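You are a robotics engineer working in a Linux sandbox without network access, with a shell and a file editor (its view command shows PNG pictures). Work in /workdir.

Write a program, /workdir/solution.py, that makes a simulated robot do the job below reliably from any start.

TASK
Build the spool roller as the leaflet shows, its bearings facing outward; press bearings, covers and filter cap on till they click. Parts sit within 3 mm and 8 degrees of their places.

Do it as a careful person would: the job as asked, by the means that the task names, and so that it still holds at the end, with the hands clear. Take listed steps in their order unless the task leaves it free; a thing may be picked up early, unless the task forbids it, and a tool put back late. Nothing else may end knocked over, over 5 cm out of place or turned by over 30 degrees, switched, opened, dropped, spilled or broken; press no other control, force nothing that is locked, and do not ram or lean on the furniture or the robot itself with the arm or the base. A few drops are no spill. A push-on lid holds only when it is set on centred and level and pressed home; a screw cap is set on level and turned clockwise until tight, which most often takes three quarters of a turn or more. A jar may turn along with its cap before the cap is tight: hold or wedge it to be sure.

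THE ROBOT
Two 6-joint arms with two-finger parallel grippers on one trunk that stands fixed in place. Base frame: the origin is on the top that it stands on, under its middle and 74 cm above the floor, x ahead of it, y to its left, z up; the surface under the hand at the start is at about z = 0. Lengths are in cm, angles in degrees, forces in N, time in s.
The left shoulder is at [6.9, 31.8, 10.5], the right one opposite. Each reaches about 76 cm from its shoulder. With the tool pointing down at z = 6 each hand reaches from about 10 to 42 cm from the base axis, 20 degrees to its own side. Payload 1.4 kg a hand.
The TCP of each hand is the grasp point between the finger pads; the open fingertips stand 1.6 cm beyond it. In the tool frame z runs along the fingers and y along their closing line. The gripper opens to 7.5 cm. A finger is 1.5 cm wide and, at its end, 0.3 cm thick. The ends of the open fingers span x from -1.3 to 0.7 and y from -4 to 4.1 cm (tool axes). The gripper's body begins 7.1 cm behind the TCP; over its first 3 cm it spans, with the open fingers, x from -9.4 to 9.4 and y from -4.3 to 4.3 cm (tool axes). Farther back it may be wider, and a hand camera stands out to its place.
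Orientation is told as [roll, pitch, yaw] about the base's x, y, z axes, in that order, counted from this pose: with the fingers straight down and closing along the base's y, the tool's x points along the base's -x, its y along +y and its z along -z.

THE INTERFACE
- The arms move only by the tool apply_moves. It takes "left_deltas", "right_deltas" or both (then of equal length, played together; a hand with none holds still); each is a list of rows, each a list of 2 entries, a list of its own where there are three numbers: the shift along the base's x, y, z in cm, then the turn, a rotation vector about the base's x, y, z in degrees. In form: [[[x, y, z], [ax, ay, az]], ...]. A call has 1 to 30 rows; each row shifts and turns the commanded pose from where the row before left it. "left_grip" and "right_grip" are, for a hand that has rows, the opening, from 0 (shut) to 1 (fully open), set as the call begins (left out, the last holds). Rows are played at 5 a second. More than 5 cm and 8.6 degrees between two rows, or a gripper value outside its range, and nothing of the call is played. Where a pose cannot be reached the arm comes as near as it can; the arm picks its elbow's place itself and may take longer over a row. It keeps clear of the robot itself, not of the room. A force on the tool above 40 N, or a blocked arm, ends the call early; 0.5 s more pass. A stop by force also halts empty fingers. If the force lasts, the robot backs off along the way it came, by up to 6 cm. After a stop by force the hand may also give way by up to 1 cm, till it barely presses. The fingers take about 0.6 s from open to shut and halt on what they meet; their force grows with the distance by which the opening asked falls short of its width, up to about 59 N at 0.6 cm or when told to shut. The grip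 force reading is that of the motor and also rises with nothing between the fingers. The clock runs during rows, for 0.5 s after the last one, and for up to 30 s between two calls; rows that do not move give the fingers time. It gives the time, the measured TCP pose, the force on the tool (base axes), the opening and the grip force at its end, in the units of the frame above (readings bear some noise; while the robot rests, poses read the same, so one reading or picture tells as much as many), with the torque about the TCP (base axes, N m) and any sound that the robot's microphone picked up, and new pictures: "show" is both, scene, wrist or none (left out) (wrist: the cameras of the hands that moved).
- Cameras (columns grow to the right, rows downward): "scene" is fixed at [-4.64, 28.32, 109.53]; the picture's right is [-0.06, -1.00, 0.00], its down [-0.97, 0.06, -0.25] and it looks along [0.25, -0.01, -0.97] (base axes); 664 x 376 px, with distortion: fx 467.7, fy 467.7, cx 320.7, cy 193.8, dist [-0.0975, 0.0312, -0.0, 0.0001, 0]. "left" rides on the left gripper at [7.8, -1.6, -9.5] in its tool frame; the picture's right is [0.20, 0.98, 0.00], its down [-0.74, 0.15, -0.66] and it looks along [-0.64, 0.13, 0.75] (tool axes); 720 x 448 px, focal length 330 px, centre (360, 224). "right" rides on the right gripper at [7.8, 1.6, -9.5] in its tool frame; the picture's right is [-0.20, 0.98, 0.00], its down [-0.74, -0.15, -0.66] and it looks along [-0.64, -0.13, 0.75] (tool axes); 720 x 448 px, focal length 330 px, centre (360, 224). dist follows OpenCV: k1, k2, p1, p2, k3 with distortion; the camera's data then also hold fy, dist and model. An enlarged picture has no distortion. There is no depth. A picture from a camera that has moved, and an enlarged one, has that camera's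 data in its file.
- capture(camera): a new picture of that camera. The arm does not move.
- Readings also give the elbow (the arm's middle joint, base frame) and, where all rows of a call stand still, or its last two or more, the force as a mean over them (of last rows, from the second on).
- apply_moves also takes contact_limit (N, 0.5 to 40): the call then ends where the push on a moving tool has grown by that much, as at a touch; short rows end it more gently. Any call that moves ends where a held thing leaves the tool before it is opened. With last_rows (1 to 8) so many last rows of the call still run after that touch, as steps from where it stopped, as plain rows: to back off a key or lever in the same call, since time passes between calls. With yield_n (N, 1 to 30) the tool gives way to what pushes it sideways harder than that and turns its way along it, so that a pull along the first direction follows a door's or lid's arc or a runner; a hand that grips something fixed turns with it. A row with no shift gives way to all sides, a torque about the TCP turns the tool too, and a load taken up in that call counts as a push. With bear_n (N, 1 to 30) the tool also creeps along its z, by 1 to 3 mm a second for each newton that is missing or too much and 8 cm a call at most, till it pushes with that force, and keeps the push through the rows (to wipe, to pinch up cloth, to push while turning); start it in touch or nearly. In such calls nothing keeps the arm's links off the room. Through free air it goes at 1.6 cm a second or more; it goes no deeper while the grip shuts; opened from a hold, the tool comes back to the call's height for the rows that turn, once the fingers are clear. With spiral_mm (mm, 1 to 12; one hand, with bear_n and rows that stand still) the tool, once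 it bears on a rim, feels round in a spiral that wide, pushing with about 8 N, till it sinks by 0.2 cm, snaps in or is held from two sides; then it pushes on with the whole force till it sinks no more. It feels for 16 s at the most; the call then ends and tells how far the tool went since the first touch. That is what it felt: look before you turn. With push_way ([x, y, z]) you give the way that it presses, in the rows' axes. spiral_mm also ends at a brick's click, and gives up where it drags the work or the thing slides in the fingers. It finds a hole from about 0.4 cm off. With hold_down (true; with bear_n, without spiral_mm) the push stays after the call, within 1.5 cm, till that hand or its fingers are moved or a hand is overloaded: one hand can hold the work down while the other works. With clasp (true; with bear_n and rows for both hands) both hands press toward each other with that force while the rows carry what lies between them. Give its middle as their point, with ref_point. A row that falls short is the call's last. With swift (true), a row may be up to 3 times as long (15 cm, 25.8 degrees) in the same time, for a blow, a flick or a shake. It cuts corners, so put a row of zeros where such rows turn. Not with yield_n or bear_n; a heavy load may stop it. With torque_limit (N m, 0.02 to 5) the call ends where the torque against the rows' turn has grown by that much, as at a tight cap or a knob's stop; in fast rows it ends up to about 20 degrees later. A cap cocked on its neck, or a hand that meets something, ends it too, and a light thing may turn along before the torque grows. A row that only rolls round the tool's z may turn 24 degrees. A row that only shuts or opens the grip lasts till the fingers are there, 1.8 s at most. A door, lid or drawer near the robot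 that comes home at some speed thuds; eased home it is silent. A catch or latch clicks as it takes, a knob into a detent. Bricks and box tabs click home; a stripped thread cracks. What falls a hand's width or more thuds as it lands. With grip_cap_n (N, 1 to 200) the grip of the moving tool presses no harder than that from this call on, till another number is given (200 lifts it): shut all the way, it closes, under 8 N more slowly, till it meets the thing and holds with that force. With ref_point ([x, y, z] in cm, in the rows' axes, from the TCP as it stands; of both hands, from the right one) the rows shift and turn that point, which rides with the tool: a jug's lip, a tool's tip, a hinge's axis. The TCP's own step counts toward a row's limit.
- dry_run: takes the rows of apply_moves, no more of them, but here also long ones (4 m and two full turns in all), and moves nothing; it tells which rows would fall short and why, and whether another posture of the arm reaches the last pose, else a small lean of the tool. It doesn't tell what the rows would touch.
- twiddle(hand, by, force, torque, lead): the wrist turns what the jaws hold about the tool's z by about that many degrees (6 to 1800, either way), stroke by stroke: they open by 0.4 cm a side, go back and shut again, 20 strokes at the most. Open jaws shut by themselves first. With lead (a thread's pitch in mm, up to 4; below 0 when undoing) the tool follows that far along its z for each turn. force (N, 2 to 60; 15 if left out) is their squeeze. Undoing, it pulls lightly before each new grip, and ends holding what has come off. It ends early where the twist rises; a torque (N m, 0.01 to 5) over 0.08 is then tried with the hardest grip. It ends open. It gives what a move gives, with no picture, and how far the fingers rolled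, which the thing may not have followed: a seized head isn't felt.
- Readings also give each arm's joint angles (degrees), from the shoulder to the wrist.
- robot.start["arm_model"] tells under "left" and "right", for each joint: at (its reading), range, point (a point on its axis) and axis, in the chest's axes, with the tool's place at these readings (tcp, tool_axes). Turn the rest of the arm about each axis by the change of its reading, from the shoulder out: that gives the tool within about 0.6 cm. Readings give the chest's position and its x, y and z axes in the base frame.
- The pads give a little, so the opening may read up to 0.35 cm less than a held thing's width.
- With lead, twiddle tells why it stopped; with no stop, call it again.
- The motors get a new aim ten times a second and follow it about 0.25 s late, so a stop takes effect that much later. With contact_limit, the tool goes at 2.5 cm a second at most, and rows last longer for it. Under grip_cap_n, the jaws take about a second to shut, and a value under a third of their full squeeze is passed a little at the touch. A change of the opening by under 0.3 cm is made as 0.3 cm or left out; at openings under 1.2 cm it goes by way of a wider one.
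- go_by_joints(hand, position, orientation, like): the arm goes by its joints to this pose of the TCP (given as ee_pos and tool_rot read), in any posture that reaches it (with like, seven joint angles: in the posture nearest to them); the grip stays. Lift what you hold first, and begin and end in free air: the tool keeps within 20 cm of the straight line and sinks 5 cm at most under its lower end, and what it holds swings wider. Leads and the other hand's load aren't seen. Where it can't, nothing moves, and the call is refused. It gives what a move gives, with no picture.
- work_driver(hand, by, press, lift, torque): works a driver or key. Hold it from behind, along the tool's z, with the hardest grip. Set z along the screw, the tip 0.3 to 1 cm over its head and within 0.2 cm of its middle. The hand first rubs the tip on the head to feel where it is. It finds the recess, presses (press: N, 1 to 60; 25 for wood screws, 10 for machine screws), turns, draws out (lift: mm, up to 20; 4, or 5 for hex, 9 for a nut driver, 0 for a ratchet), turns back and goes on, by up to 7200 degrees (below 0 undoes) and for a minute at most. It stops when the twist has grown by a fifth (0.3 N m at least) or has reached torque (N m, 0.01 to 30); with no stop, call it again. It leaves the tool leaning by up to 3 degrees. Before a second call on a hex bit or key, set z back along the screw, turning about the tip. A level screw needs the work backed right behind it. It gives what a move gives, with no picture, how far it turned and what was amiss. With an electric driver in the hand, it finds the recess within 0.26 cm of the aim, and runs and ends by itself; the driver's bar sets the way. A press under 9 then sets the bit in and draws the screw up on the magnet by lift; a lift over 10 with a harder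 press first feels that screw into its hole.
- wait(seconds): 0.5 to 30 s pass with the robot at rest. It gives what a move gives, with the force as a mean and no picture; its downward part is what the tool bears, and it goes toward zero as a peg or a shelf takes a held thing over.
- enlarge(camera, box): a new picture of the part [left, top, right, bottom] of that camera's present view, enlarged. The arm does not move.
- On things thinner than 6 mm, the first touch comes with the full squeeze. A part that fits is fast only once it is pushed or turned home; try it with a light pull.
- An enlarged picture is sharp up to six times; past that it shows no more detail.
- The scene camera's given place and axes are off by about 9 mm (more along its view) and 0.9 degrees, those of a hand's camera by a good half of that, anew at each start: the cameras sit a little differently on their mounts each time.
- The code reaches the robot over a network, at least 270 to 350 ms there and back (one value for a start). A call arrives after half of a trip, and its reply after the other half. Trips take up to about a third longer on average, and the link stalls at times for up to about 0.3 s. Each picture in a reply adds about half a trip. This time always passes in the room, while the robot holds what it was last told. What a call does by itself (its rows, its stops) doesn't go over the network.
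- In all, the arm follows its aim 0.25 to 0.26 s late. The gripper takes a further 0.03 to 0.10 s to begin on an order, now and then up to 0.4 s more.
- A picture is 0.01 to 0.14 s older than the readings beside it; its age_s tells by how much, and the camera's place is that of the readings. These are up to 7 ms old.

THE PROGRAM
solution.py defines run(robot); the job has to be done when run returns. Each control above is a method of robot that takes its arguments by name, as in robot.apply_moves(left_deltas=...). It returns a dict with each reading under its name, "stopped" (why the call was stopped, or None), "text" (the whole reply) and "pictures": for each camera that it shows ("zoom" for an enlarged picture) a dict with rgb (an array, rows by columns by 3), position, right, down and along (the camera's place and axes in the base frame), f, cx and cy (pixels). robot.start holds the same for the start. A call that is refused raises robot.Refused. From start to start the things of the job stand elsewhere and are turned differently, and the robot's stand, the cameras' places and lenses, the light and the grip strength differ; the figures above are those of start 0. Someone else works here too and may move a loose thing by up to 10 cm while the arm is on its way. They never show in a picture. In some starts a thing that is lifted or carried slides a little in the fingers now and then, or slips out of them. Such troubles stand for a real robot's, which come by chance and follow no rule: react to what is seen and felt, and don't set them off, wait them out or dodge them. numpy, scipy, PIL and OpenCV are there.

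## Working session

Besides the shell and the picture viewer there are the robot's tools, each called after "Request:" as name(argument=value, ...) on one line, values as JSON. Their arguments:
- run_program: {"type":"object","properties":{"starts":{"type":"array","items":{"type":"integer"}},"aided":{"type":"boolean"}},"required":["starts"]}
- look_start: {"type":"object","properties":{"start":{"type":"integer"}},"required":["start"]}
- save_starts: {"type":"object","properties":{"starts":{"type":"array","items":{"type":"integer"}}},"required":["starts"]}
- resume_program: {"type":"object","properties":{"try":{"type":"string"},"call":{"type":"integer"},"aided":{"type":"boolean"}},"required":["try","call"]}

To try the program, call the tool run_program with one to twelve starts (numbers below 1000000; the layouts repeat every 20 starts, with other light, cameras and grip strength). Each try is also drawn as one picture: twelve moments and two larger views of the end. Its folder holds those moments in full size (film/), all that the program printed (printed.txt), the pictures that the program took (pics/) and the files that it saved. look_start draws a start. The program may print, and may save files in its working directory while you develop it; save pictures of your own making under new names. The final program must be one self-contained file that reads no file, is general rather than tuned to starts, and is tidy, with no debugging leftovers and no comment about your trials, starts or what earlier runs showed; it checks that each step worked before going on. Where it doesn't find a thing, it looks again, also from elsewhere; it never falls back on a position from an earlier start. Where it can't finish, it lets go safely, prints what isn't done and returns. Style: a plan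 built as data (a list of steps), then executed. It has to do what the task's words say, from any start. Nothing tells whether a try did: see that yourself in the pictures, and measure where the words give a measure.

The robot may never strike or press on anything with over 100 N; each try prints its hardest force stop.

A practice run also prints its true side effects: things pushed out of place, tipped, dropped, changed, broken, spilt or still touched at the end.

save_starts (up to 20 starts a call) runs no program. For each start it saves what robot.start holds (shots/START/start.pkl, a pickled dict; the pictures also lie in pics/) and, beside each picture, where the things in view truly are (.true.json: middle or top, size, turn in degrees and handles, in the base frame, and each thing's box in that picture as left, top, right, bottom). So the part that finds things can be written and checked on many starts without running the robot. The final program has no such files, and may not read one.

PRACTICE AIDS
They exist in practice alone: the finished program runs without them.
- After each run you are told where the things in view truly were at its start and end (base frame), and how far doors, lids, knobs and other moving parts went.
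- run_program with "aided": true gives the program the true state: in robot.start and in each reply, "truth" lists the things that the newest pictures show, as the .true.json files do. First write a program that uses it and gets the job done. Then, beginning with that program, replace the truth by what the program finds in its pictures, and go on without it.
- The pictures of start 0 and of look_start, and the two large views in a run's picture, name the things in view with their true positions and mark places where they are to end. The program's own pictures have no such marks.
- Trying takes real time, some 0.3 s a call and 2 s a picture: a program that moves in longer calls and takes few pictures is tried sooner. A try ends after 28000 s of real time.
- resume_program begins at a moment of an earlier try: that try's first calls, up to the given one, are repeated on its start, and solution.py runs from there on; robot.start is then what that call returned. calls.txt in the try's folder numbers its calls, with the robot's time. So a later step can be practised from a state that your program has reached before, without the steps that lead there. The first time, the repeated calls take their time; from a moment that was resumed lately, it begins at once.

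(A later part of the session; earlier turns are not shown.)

```bash
cd /workdir && wc -l src/*.py dev/*.py && cat dev/build.sh
```

```text
   80 src/10_geom.py
   89 src/20_mesh.py
   64 src/25_parts.py
  312 src/30_vision.py
  158 src/40_arm.py
  120 src/45_grasps.py
  136 src/50_hand.py
   90 src/60_bench.py
  144 src/70_fetch.py
   73 dev/base.py
   30 dev/f1.py
   54 dev/f2.py
   31 dev/lib.py
   85 dev/meas.py
   15 dev/mont.py
   12 dev/show.py
   13 dev/t_hand.py
   12 dev/t_id.py
   20 dev/t_meet.py
   16 dev/t_surv.py
   54 dev/x_log.py
   14 dev/x_survey.py
   11 dev/x_t1.py
   27 dev/x_t2.py
 1660 total
#!/bin/bash
# usage: build.sh [extra dev files...]
cd /workdir; cat src/*.py "$@" > solution.py; python -c "import ast;ast.parse(open('solution.py').read())"; wc -l solution.py
```

```bash
cd /workdir && cat src/10_geom.py src/20_mesh.py src/25_parts.py
```

```text
"""Builds the spool roller in the order of its leaflet."""
import heapq
from collections import namedtuple
from copy import copy
from functools import lru_cache

import cv2
import numpy as np
from scipy.spatial.distance import cdist
from scipy.spatial.transform import Rotation

# ---------------------------------------------------------------- poses (cm, degrees)

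X, Y, Z = np.eye(3)


def turn(vector):
    return cv2.Rodrigues(np.radians(np.asarray(vector, float)))[0]


def turn_of(matrix):
    return Rotation.from_matrix(matrix[:3, :3]).as_rotvec(degrees=True)


def pose(place=(0, 0, 0), axes=np.eye(3)):
    result = np.eye(4)
    result[:3, :3], result[:3, 3] = axes, place
    return result


def spin(vector):
    return pose(axes=turn(vector))


def inv(a):
    return pose(-a[:3, :3].T @ a[:3, 3], a[:3, :3].T)


def apply(a, points):
    return np.asarray(points, float) @ a[:3, :3].T + a[:3, 3]


def size(vector):
    return np.linalg.norm(vector, axis=-1)


def unit(vector):
    vector = np.asarray(vector, float)
    return vector / np.maximum(size(vector), 1e-12)[..., None]


def frame(place, y, z):
    """The pose at `place` whose z is as given and whose y is as near as can be."""
    z = unit(z)
    x = unit(np.cross(y, z))
    return pose(place, np.column_stack([x, np.cross(z, x), z]))


def nudged(a, step):
    """Pose `a` shifted and turned about its own origin, along the outer axes."""
    return pose(a[:3, 3] + step[:3], turn(step[3:]) @ a[:3, :3])


def step_between(a, b):
    return np.r_[b[:3, 3] - a[:3, 3], turn_of(b[:3, :3] @ a[:3, :3].T)]


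def angle(a, b):
    return np.degrees(np.arccos(np.clip(unit(a) @ unit(b), -1, 1)))


def turn_onto(a, b):
    """The least turn that takes direction `a` to direction `b`."""
    return turn(unit(np.cross(a, b)) * angle(a, b))


def heading(vector):
    return np.degrees(np.arctan2(vector[1], vector[0]))


# ---------------------------------------------------------------- shapes

class Shape:
    """A surface made of lofts. A loft is a list of closed, counter-clockwise outlines, from the bottom up."""

    def __init__(self, *lofts):
        faces, normals, ends, sides = [], [], [], []
        for loft in lofts:
            a = np.array(loft, float)
            b = np.roll(a, -1, axis=1)
            n = unit(np.cross(b[1:] - a[:-1], a[1:] - b[:-1]))
            faces += [np.stack([a[:-1], b[:-1], b[1:]], 2), np.stack([a[:-1], b[1:], a[1:]], 2)]
            normals += [n, n]
            ends += [np.stack([a[1:-1], b[1:-1]], 2), np.stack([a[:-1], a[1:]], 2)]
            sides += [np.stack([n[:-1], n[1:]], 2), np.stack([np.roll(n, 1, axis=1), n], 2)]
        faces = np.concatenate([f.reshape(-1, 3, 3) for f in faces])
        solid = size(np.cross(faces[:, 1] - faces[:, 0], faces[:, 2] - faces[:, 0])) > 1e-7
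        self.faces = faces[solid]
        self.normals = np.concatenate([n.reshape(-1, 3) for n in normals])[solid]
        ends = np.concatenate([e.reshape(-1, 2, 3) for e in ends])
        sides = np.concatenate([s.reshape(-1, 2, 3) for s in sides])
        flatness = (sides[:, 0] * sides[:, 1]).sum(1)
        real = (flatness < 0.99999) & (size(ends[:, 1] - ends[:, 0]) > 1e-6)
        self.ends, self.sides, self.sharp = ends[real], sides[real], flatness[real] < 0.85
        self.lofts = lofts
        self.pieces = [np.reshape(loft, (-1, 3)) for loft in lofts]
        self.corners = np.concatenate(self.pieces)

    def with_shape(self, other, where):
        return Shape(*self.lofts, *[apply(where, loft) for loft in other.lofts])

    def facing(self, eye):
        return self.faces[((eye - self.faces[:, 0]) * self.normals).sum(1) > 1e-4]

    def hides(self, eye, points):
        """Which of the points lie behind this shape, seen from `eye` (all in the shape's frame)."""
        f = self.facing(eye) - eye
        dual = np.cross(np.roll(f, -1, axis=1), np.roll(f, -2, axis=1))
        volume = (dual[:, 0] * f[:, 0]).sum(1)
        keep = np.abs(volume) > 1e-7
        dual = dual[keep] / volume[keep, None, None]
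        a, b, c = ((points - eye) @ dual[:, k].T for k in range(3))
        return ((a > 0) & (b > 0) & (c > 0) & (a + b + c > 1.001)).any(1)

    def edge_marks(self, eye, spacing):
        """Evenly spaced marks on the creases and outlines that face `eye`: edge, share of its length, is outline."""
        front = ((eye - self.ends[:, :1]) * self.sides).sum(2) > 0
        outline = front[:, 0] != front[:, 1]
        edges = np.flatnonzero(outline | (self.sharp & front[:, 0]))
        rays = unit(self.ends[edges] - eye)
        length = size(rays[:, 1] - rays[:, 0])
        run = np.cumsum(length)
        marks = np.arange(spacing / 2, run[-1], spacing)
        k = np.searchsorted(run, marks)
        return edges[k], 1 - (run[k] - marks) / length[k], outline[edges[k]]

    def on_edges(self, edges, shares):
        a, b = self.ends[edges, 0], self.ends[edges, 1]
        return a + (b - a) * shares[:, None], unit(b - a)


def oblong(half_x, half_y, z, at=(0, 0), corner=0.0):
    angles = np.radians(np.linspace(0, 90, 7 if corner > 0.5 else 4) if corner else [45.0])
    return [(at[0] + sx * (half_x - corner) + corner * np.cos(a + k * np.pi / 2),
             at[1] + sy * (half_y - corner) + corner * np.sin(a + k * np.pi / 2), z)
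            for k, (sx, sy) in enumerate([(1, 1), (-1, 1), (-1, -1), (1, -1)]) for a in angles]


def closed(*outlines):
    first, last = (np.tile(np.mean(o, axis=0), (len(o), 1)) for o in (outlines[0], outlines[-1]))
    return [first, *outlines, last]


def block(half_x, half_y, low, high, at=(0, 0), corner=0.0):
    return closed(oblong(half_x, half_y, low, at, corner), oblong(half_x, half_y, high, at, corner))


def rounded_block(half_x, half_y, low, high, bevel, at=(0, 0), corner=0.0):
    corner = max(corner, 1.05 * bevel)
    steps = [(bevel * (1 - np.sin(a)), bevel * (1 - np.cos(a))) for a in np.radians([0, 30, 60, 90])]
    levels = [(inset, low + rise) for inset, rise in steps] + [(inset, high - rise) for inset, rise in steps[::-1]]
    return closed(*[oblong(half_x - inset, half_y - inset, z, at, corner - inset) for inset, z in levels])


def lathe(profile, at=(0, 0), facets=40):
    angles = np.arange(facets) * 2 * np.pi / facets
    return [[(at[0] + r * np.cos(a), at[1] + r * np.sin(a), z) for a in angles] for r, z in profile]


# ---------------------------------------------------------------- the kit and the gripper, as shapes

PIN_X = 4.5          # a cheek's pins and a cover's holes, either side of the middle
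PIN_TOP = 1.7        # from a cheek's mid-plane
SLOT_X, SLOT_Y, SLOT_TOP = 2.42, 2.85, 2.4
RING_Y, RING_TOP = -7.0, 4.6
TIP = np.array([0.08, 0.0, 1.4])     # between the ends of the fingers, in tool axes
FRONT = 0.68         # the tool's x at the straight edge of a finger
# Sections through a finger: z, x of its sloping edge, and inner and outer y beyond the opening.
FINGER = np.array([(-7.1, -8.5, 0.4, 2.4), (-5.6, -7.0, 0.35, 2.5), (-4.76, -6.07, 0.3, 2.23),
                   (-1.23, -2.93, 0.1, 0.764), (0.06, -1.79, 0.025, 0.532), (1.32, -0.4, -0.048, 0.242)])


def base_shape():
    slots = [[oblong(0.655 - inset, 2.9 - inset, z, (side * SLOT_X, SLOT_Y))
              for inset, z in [(-0.01, 1.001), (0, 1.001), (0, SLOT_TOP), (0.165, SLOT_TOP), (0.32, 2.245), (0.32, 1)]]
             for side in (-1, 1)]
    ring = lathe([(0.95, 3.65), (1.56, 3.65), (1.56, RING_TOP), (1.09, RING_TOP), (0.94, 4.45), (0.94, 3.65),
                  (0.95, 3.65)], (0, RING_Y))
    return Shape(rounded_block(5, 10, 0.3, 1, 0.12), block(0.89, 0.59, 0.9, RING_TOP, (0, -9)), ring, *slots)


def cheek_shape():
    tab = closed(oblong(2.36, 0.16, -3.3), oblong(2.5, 0.298, -3.16), oblong(2.5, 0.298, -1.8))[:-1]
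    pins = [lathe([(0.56, 0.29), (0.55, 0.29), (0.55, 0.35), (0.36, 0.35), (0.36, PIN_TOP - 0.16), (0.24, PIN_TOP),
                   (0, PIN_TOP)], (side * PIN_X, 0), 24) for side in (-1, 1)]
    return Shape(block(6.19, 1.69, -0.29, 0.29, (0, -0.1), 1.0), apply(spin([-90, 0, 0]), tab), *pins)


def cover_shape():
    holes = [lathe([(0.435, 0.221), (0.425, 0.221), (0.425, -0.221), (0.435, -0.221)], (side * PIN_X, 0), 24)
             for side in (-1, 1)]
    rib = [oblong(2.8 + out, 0.44 + out, 0.221, corner=0.16 + out) for out in (0.01, 0)]
    return Shape(block(6, 1.4, -0.22, 0.22), rib + rounded_block(2.8, 0.44, 0, 1.1, 0.15, corner=0.16)[5:], *holes)


def bearing_shape():
    half = [(0.4, 0.3), (0.45, 0.35), (0.6, 0.35), (0.6, 0.33), (0.92, 0.33), (0.92, 0.35), (1.1, 0.35)]
    return Shape(lathe([(r, -z) for r, z in half] + half[::-1] + [(0.4, -0.3)]))


@lru_cache(None)
def hand_shape(opening, whole=True):
    """The fingers with their roots and the body behind them, or else their plain parts alone."""
    fingers = [closed(*[[(x, side * (opening / 2 + y), z)
                         for x, y in [(FRONT, inner), (FRONT, outer), (back, outer), (back, inner)][::side]]
                        for z, back, inner, outer in FINGER[0 if whole else 2:]]) for side in (1, -1)]
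    return Shape(*fingers, *[block(5.2, 3.6, -10, -7, (-4.3, 0))] * whole)


SHAPES = {
    "base": base_shape(),
    "cheek": cheek_shape(),
    "cover": cover_shape(),
    "bearing": bearing_shape(),
    "cup": Shape(lathe([(0, -1.35), (0.75, -1.35), (0.9, -1.2), (0.9, -0.35)]),
                 lathe([(0.9, -0.35), (1.4, -0.35), (1.4, 0.72), (1.26, 0.72), (1.26, 1.33), (1.1, 1.33), (1.1, -0.2),
                        (0, -0.2)])),
    "plug": Shape(lathe([(0, -1.25), (0.87, -1.25), (1, -1.12), (1, 1.12), (0.87, 1.25), (0, 1.25)])),
    "cap": Shape(lathe([(0, 0.6), (1.3, 0.6), (1.3, -1.2), (1.55, -1.2), (1.55, 0.75), (1.0, 1.0), (0.5, 1.15),
                        (0, 1.2)])),
}
```

```bash
cd /workdir && cat src/30_vision.py
```

```text
# ---------------------------------------------------------------- seeing

RANDOM = np.random.default_rng(1)


def ramp(value, low, high):
    return np.clip((value - low) / (high - low), 0, 1)


def grown(mask, pixels):
    return cv2.dilate(mask, np.ones((2 * int(pixels) + 1,) * 2, np.uint8))


def chroma(rgb):
    """How much redder than green and how much greener than blue, as logarithms."""
    level = np.log(rgb + 6)
    return level[..., 0] - level[..., 1], level[..., 1] - level[..., 2]


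def wood_tint(rgb):
    """The bench's chroma in this camera: the yardstick for all other colours."""
    red, warm = chroma(np.asarray(rgb, np.float32))
    wood = (red > 0.03) & (red < 0.35) & (warm > 0.15) & (warm < 0.6) & (rgb[..., 1] > 80)
    return (float(np.median(red[wood])), float(np.median(warm[wood]))) if wood.any() else (0.16, 0.27)


class Picture:
    """A picture, the pose of its camera, and the shapes (with their poses) that stand in its view."""

    def __init__(self, shot, eye, tint, blockers=()):
        self.rgb = np.asarray(shot["rgb"], np.float32)
        self.focal, self.centre = shot["f"], np.array([shot["cx"], shot["cy"]]) - 0.5
        self.eye, self.tint, self.blockers = eye, tint, list(blockers)
        self.extent = np.array(self.rgb.shape[1::-1])
        self.kept = {}

    def pixels(self, points):
        ahead = apply(inv(self.eye), points)
        return ahead[..., :2] / np.maximum(ahead[..., 2:], 0.3) * self.focal + self.centre

    def ground(self, pixels, height):
        """Where the rays through these pixels meet the level `height`."""
        flat = (np.asarray(pixels, float) - self.centre) / self.focal
        rays = np.concatenate([flat, np.ones_like(flat[..., :1])], -1) @ self.eye[:3, :3].T
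        return self.eye[:3, 3] + rays * (height - self.eye[2, 3]) / np.minimum(rays[..., 2:], -0.01)

    def smooth(self, blur):
        blur = 0.8 * 2 ** max(0, round(np.log2(blur / 0.8)))
        if blur not in self.kept:
            self.kept[blur] = cv2.GaussianBlur(16 * np.sqrt(self.rgb + 4), (0, 0), blur)
        return self.kept[blur]

    def paint(self, kind):
        """For each pixel, from 0 to 1, how well it has the colour of that kind of thing."""
        if kind not in self.kept:
            rgb = cv2.GaussianBlur(self.rgb, (0, 0), 1.0)
            red, warm = chroma(rgb)
            wood_red, wood_warm = self.tint
            wood = (np.abs(red - wood_red) < 0.08) & (np.abs(warm - wood_warm) < 0.12)
            light = rgb[..., 0] / (np.median(rgb[..., 0][wood]) if wood.mean() > 0.05 else 170.0)
            grey = ramp((red + warm) / (wood_red + wood_warm), 0.75, 0.45) * ramp(red, -0.25, -0.15)
            crimson = ramp(red - 1.3 * warm, 0.15, 0.35) * ramp(red - wood_red, 0.08, 0.2)
            self.kept[kind] = {
                "cheek": ramp(red - wood_red, 0.11, 0.23) * (1 - crimson) * ramp(light, 0.4, 0.65),
                "cover": ramp(red, -0.15, -0.35) * ramp(warm, -0.2, -0.1),
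                "plug": ramp(warm - wood_warm - 2 * (red - wood_red), 0.2, 0.38) * ramp(warm - wood_warm, 0.05, 0.2),
                "cap": crimson,
                "bearing": crimson,
                "cup": grey * ramp(light, 0.4, 0.6),
                "paper": grey * ramp(light, 0.75, 0.9),
                "wood": wood,
                "base": np.maximum(grey * ramp(light, 0.95, 0.75), ramp(light, 0.3, 0.2)),
            }[kind].astype(np.float32)
        return self.kept[kind]

    def silhouette(self, shape, where, shrink=1):
        mask = np.zeros(self.extent[::-1] // shrink, np.uint8)
        for piece in shape.pieces:
            corners = np.clip(self.pixels(apply(where, piece)) / shrink * 8, -1e5, 1e5).astype(np.int32)
            cv2.fillConvexPoly(mask, cv2.convexHull(corners), 1, shift=3)
        return mask

    def open_view(self):
        if "open" not in self.kept:
            blocked = np.zeros(self.extent[::-1], np.uint8)
            for shape, where in self.blockers:
                blocked |= self.silhouette(shape, where)
            self.kept["open"] = 1 - grown(blocked, 2 + self.focal / 200)
        return self.kept["open"]

    def edges(self):
        """The strength, from 0 to 1, of the picture's edges, one pixel wide."""
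        if "edges" not in self.kept:
            image = self.smooth(self.focal / 800)
            dx, dy = (cv2.Sobel(image, cv2.CV_32F, k, 1 - k) for k in (1, 0))
            contrast = np.hypot(dx, dy).max(2)
            least = max(10, 3 * np.median(contrast))
            thin = cv2.Canny(dx.astype(np.int16), dy.astype(np.int16), least, 1.5 * least, L2gradient=True) > 0
            self.kept["edges"] = thin * contrast / (contrast + 2 * least)
        return self.kept["edges"]

    def behind(self, blockers):
        """The same picture with more shapes standing in its view."""
        other = copy(self)
        other.blockers = self.blockers + list(blockers)
        other.kept = {key: value for key, value in self.kept.items() if key != "open"}
        return other

    def marks(self, shape, where, riders=(), count=500):
        """Visible marks on the shape's edges: place on the shape, pixel, outward normal, and whether only
        background lies beyond. Riders are shapes that may hide it, posed in its frame."""
        eye = apply(inv(where), self.eye[:3, 3])
        spacing = 4 / self.focal
        for _ in range(2):
            edges, shares, outline = shape.edge_marks(eye, spacing)
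            points, along = shape.on_edges(edges, shares)
            pixels = self.pixels(apply(where, points))
            keep = np.flatnonzero(((pixels > 5) & (pixels < self.extent - 6)).all(1))
            if len(keep) < 1.2 * count:
                break
            spacing *= len(keep) / count
        keep = keep[~shape.hides(eye, points[keep])]
        for other, at in [*riders, *[(s, inv(where) @ at) for s, at in self.blockers]]:
            keep = keep[~other.hides(apply(inv(at), eye), apply(inv(at), points[keep]))]
        points, pixels = points[keep], pixels[keep]
        outward = unit(np.cross(along[keep], points - eye))
        outward *= np.where((outward * shape.sides[edges[keep]].sum(1)).sum(1) < 0, -1, 1)[:, None]
        tangent = unit(self.pixels(apply(where, points + 0.01 * along[keep])) - pixels)
        normals = tangent[:, ::-1] * [1, -1]
        normals *= np.sign((normals * (self.pixels(apply(where, points + 0.01 * outward)) - pixels)).sum(1))[:, None]
        return points, pixels, normals, outline[keep] & ~shape.hides(eye, eye + 9 * (points + 0.04 * outward - eye))


def sample(image, pixels):
    pixels = pixels.astype(np.float32)
    return cv2.remap(image, pixels[..., 0], pixels[..., 1], cv2.INTER_CUBIC, borderMode=cv2.BORDER_REPLICATE)


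STEPS = np.arange(-16, 17)


def edge_evidence(picture, shape, kind, where, reach, riders):
    """Looks for edges across each mark, `reach` cm to either side, in STEPS. Gives how the marks move with the pose,
    the strength and the exact place of the edge at each step, and which marks lie on the outline."""
    points, pixels, normals, outer = picture.marks(shape, where, riders)
    if not len(points):
        return np.zeros((0, 6)), np.zeros((0, len(STEPS))), np.zeros((0, len(STEPS))), outer
    seen = inv(picture.eye) @ where
    ahead = apply(seen, points)
    step = np.clip(reach * picture.focal / np.median(ahead[:, 2]) / STEPS[-1], 0.4, 6)
    slope = np.c_[normals, -(normals * ahead[:, :2]).sum(1) / ahead[:, 2]] @ seen[:3, :3]
    slope *= picture.focal / ahead[:, 2:] / step
    line = pixels[:, None] + normals[:, None] * step * np.arange(STEPS[0] - 1, STEPS[-1] + 2)[:, None]
    across, along = max(1, step) * normals[:, None], max(1.5, step) * normals[:, None, ::-1] * [1, -1]
    image = picture.smooth(0.7 * step)
    contrast = size(sum(sample(image, line + k * along + across) - sample(image, line + k * along - across)
                        for k in (-1, 0, 1))) / 3
    before, here, after = contrast[:, :-2], contrast[:, 1:-1], contrast[:, 2:]
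    excess = np.maximum(here - np.clip(2 * np.percentile(here, 20), 1, 3.5), 0)
    strength = ((here > before) & (here >= after)) * excess / (excess + 5)
    if kind not in (None, "bearing"):
        inside, outside = (sample(picture.paint(kind), line[:, 1:-1] + k * across) for k in (-2.5, 2.5))
        strength *= np.where(outer[:, None], np.clip(0.3 + 0.7 * inside - 0.5 * outside, 0.1, 1),
                             0.3 + 0.15 * (inside + outside))
    place = STEPS + np.clip(0.5 * (before - after) / np.minimum(before - 2 * here + after, -1e-6), -0.5, 0.5)
    return np.c_[slope, np.radians(np.cross(points, slope))], strength, place, outer


def attraction(strength, place, width):
    """For each mark and step: the pull of the edge that draws most, and that edge's place."""
    pulls = strength[:, None] * np.exp(-0.5 * ((STEPS[:, None] - STEPS) / width) ** 2).astype(np.float32)
    pull = np.pad(pulls.max(2), ((0, 0), (1, 1)))
    return pull, np.pad(np.take_along_axis(place, pulls.argmax(2), 1), ((0, 0), (1, 1)))


def best_step(slope, strength, place, stiffness, drift, draws):
    """The change of pose that lays most marks on edges: random draws of edges, the best of them refined."""
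    rows = np.arange(len(slope))

    def under(table, steps):
        return table[rows, np.clip(np.rint(steps @ slope.T).astype(int) - STEPS[0] + 1, 0, len(STEPS) + 1)]

    def solve(slopes, weights, targets):
        weighted = np.swapaxes(slopes * weights[..., None], -1, -2)
        pull = weighted @ targets[..., None] - (stiffness * drift)[:, None]
        return np.linalg.solve(weighted @ slopes + np.diag(stiffness), pull)[..., 0]

    def merit(steps):
        return under(narrow[0], steps).sum(1) - 0.004 * len(rows) * (stiffness * (steps + drift) ** 2).sum(1)

    narrow, wide = attraction(strength, place, 1.6), attraction(strength, place, 3.5)
    steps = np.zeros((1, 6))
    if draws:
        odds = (strength ** 2).ravel().astype(float) + 1e-12
        marks, at = np.divmod(RANDOM.choice(odds.size, (draws, 8), p=odds / odds.sum()), len(STEPS))
        drawn = solve(slope[marks], 1.0 * (np.arange(8) < RANDOM.integers(2, 9, (draws, 1))), place[marks, at])
        steps = np.r_[steps, drawn[np.argsort(-merit(drawn))[:24]]]
    for pull, target in [wide] * 3 + [narrow] * 5:
        steps = solve(slope, 0.15 * under(pull, steps), under(target, steps))
    step = steps[merit(steps).argmax()]
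    return step, under(narrow[0], step[None])[0]


def fit(kind, guess, pictures, slack, riders=(), shape=None):
    """The pose at which the shape's edges lie on those of the pictures, and how well they do, from 0 to 1.
    `slack` is how far the guess may be off, along and about its own axes: two numbers, or six."""
    shape = shape or SHAPES[kind]
    slack = np.repeat(np.asarray(slack, float), 6 // len(slack))
    reach = 2 * slack[:3].max() + np.radians(slack[3:].max()) * min(4, size(shape.corners).max())
    where, match = guess, 0.0
    reaches = [reach] + [reach / 2.2 ** k for k in range(6) if reach / 2.2 ** k > 0.06] + [0.03]
    for reach in reaches:
        found = zip(*[edge_evidence(picture, shape, kind, where, reach, riders) for picture in pictures])
        slope, strength, place, outer = (np.concatenate(part) for part in found)
        if len(slope) < 15:
            return guess, 0.0
        drift = step_between(np.eye(4), inv(guess) @ where)
        step, support = best_step(slope, strength, place, slack ** -2.0, drift, 800 if reach > 0.03 else 0)
        where = where @ pose(step[:3], turn(step[3:]))
        match = np.average(ramp(support, 0.03, 0.25), weights=0.4 + outer)
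    return where, match


def colour_match(picture, kind, where):
    """How well the thing's colour lies where it should, from 0 to 1."""
    if kind == "bearing":
        eye = unit(apply(inv(where), picture.eye[:3, 3]))
        seal = picture.pixels(apply(where, lathe([(0.76, 0.33 * np.sign(eye[2]))])))
        shown = sample(picture.open_view(), seal) * (abs(eye[2]) > 0.25)
        return ramp(((sample(picture.paint(kind), seal) * shown).sum() + 1) / (shown.sum() + 1), 0, 0.7)
    drawn = picture.silhouette(SHAPES[kind], where) * picture.open_view()
    patch = (picture.paint(kind) > 0.5) * picture.open_view() * grown(drawn, 2 + 0.1 * np.sqrt(drawn.sum()))
    return (drawn & patch).sum() / max((drawn | patch).sum(), 1)


def edges_explained(picture, kind, where):
    """What share of the edges within the thing's outline its shape accounts for."""
    shape, scale = SHAPES[kind], picture.focal / size(where[:3, 3] - picture.eye[:3, 3])
    drawn = np.zeros(picture.extent[::-1], np.uint8)
    columns, rows = np.rint(picture.marks(shape, where, count=3000)[1]).astype(int).T
    drawn[rows, columns] = 1
    edges = picture.edges() * picture.open_view() * grown(picture.silhouette(shape, where), 1 + 0.1 * scale)
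    return (edges * grown(drawn, 2 + 0.04 * scale)).sum() / max(edges.sum(), 1)


def locate(picture, kind, guess, slack):
    """The pose of a thing near a guess, and how sure that is, from 0 to 1."""
    where, match = fit(kind, guess, [picture], slack)
    return where, match * colour_match(picture, kind, where) * edges_explained(picture, kind, where)


def follow(picture, kind, guess, slack):
    """Like `locate`, but it also tries from where the thing's colour is thickest."""
    best = locate(picture, kind, guess, slack)
    if best[1] < 0.55:
        distance = size(guess[:3, 3] - picture.eye[:3, 3])
        reach = int(3 * slack[0] * picture.focal / distance / 4) + 1
        colour = ((picture.paint(kind) - 0.2) * picture.open_view())[::4, ::4].astype(np.float32)
        drawn = picture.silhouette(SHAPES[kind], guess, 4).astype(np.float32)
        shift = np.array(cv2.minMaxLoc(cv2.matchTemplate(np.pad(colour, reach), drawn, cv2.TM_CCORR))[3]) - reach
        shifted = pose(picture.eye[:3, :2] @ shift * 4 * distance / picture.focal) @ guess
        best = max([best] + [locate(picture, kind, shifted, slack) for _ in range(2)], key=lambda result: result[1])
    return best


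def middle_of(mask):
    moments = cv2.moments(mask, True)
    return np.array([moments["m10"], moments["m01"]]) / max(moments["m00"], 1)


def patches(picture, kind):
    """The patches with that kind's colour and about its size: (mask, place on the bench) for each."""
    least, most = {"base": (30, 260), "cheek": (8, 110), "cover": (6, 80), "bearing": (0.5, 4), "plug": (1.5, 10),
                   "cup": (2.5, 16), "cap": (3, 16)}[kind]
    mask = (picture.paint(kind) > 0.4).astype(np.uint8) * picture.open_view()
    mask = cv2.morphologyEx(mask, cv2.MORPH_CLOSE if kind == "bearing" else cv2.MORPH_OPEN, np.ones((3, 3), np.uint8))
    count, labels, stats, middles = cv2.connectedComponentsWithStats(mask)
    places = picture.ground(middles, 1.8)
    ahead = apply(inv(picture.eye), places)
    areas = stats[:, cv2.CC_STAT_AREA] * (ahead[:, 2] / picture.focal) ** 2 * ahead[:, 2] / size(ahead)
    return [((labels == k).astype(np.uint8), places[k]) for k in range(1, count)
            if least < areas[k] < most and size(ahead[k]) < 50]


# How a thing may lie: its tilt, and how readily that is believed.
RESTS = {"base": {0: 1}, "cheek": {0: 1, 180: 0.85}, "cover": {0: 1, 180: 0.85}, "bearing": {0: 1, 90: 0.7},
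         "plug": {0: 1, 90: 1}, "cup": {0: 1, 60: 1, 90: 1, 180: 0.9}, "cap": {0: 1, 25: 1, 90: 0.85, 180: 1}}


def identify(picture, kind, patch, place, tries):
    """The pose of a thing of this kind that best explains the patch, and how sure that is, from 0 to 1."""
    clear, small = picture.open_view()[::2, ::2], patch[::2, ::2]
    slack = {"base": (0.7, 3), "cheek": (0.7, 8), "cover": (0.7, 10)}.get(kind, (0.7, 12))
    is_round = kind in ("bearing", "plug", "cup", "cap")
    results = []
    for tilt, belief in RESTS[kind].items():
        guesses = []
        yaws = range(0, 180 if kind in ("cover", "bearing", "plug") else 360, 30 if is_round else 12)
        for yaw in [0] if is_round and tilt % 180 == 0 else yaws:
            where = pose(place * [1, 1, kind != "base"], turn(yaw * Z) @ turn(tilt * X))
            for _ in range(4):
                drawn = picture.silhouette(SHAPES[kind], where, 2) * clear
                if drawn.any():
                    where = pose(place - picture.ground(2 * middle_of(drawn), place[2])) @ where
            guesses.append(((drawn & small).sum() / max((drawn | small).sum(), 1), where))
        guesses.sort(key=lambda guess: -guess[0])
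        for k in range(tries):
            where, sure = locate(picture, kind, guesses[k % len(guesses)][1], slack)
            results.append((where, sure * belief))
    return max(results, key=lambda result: result[1])
```

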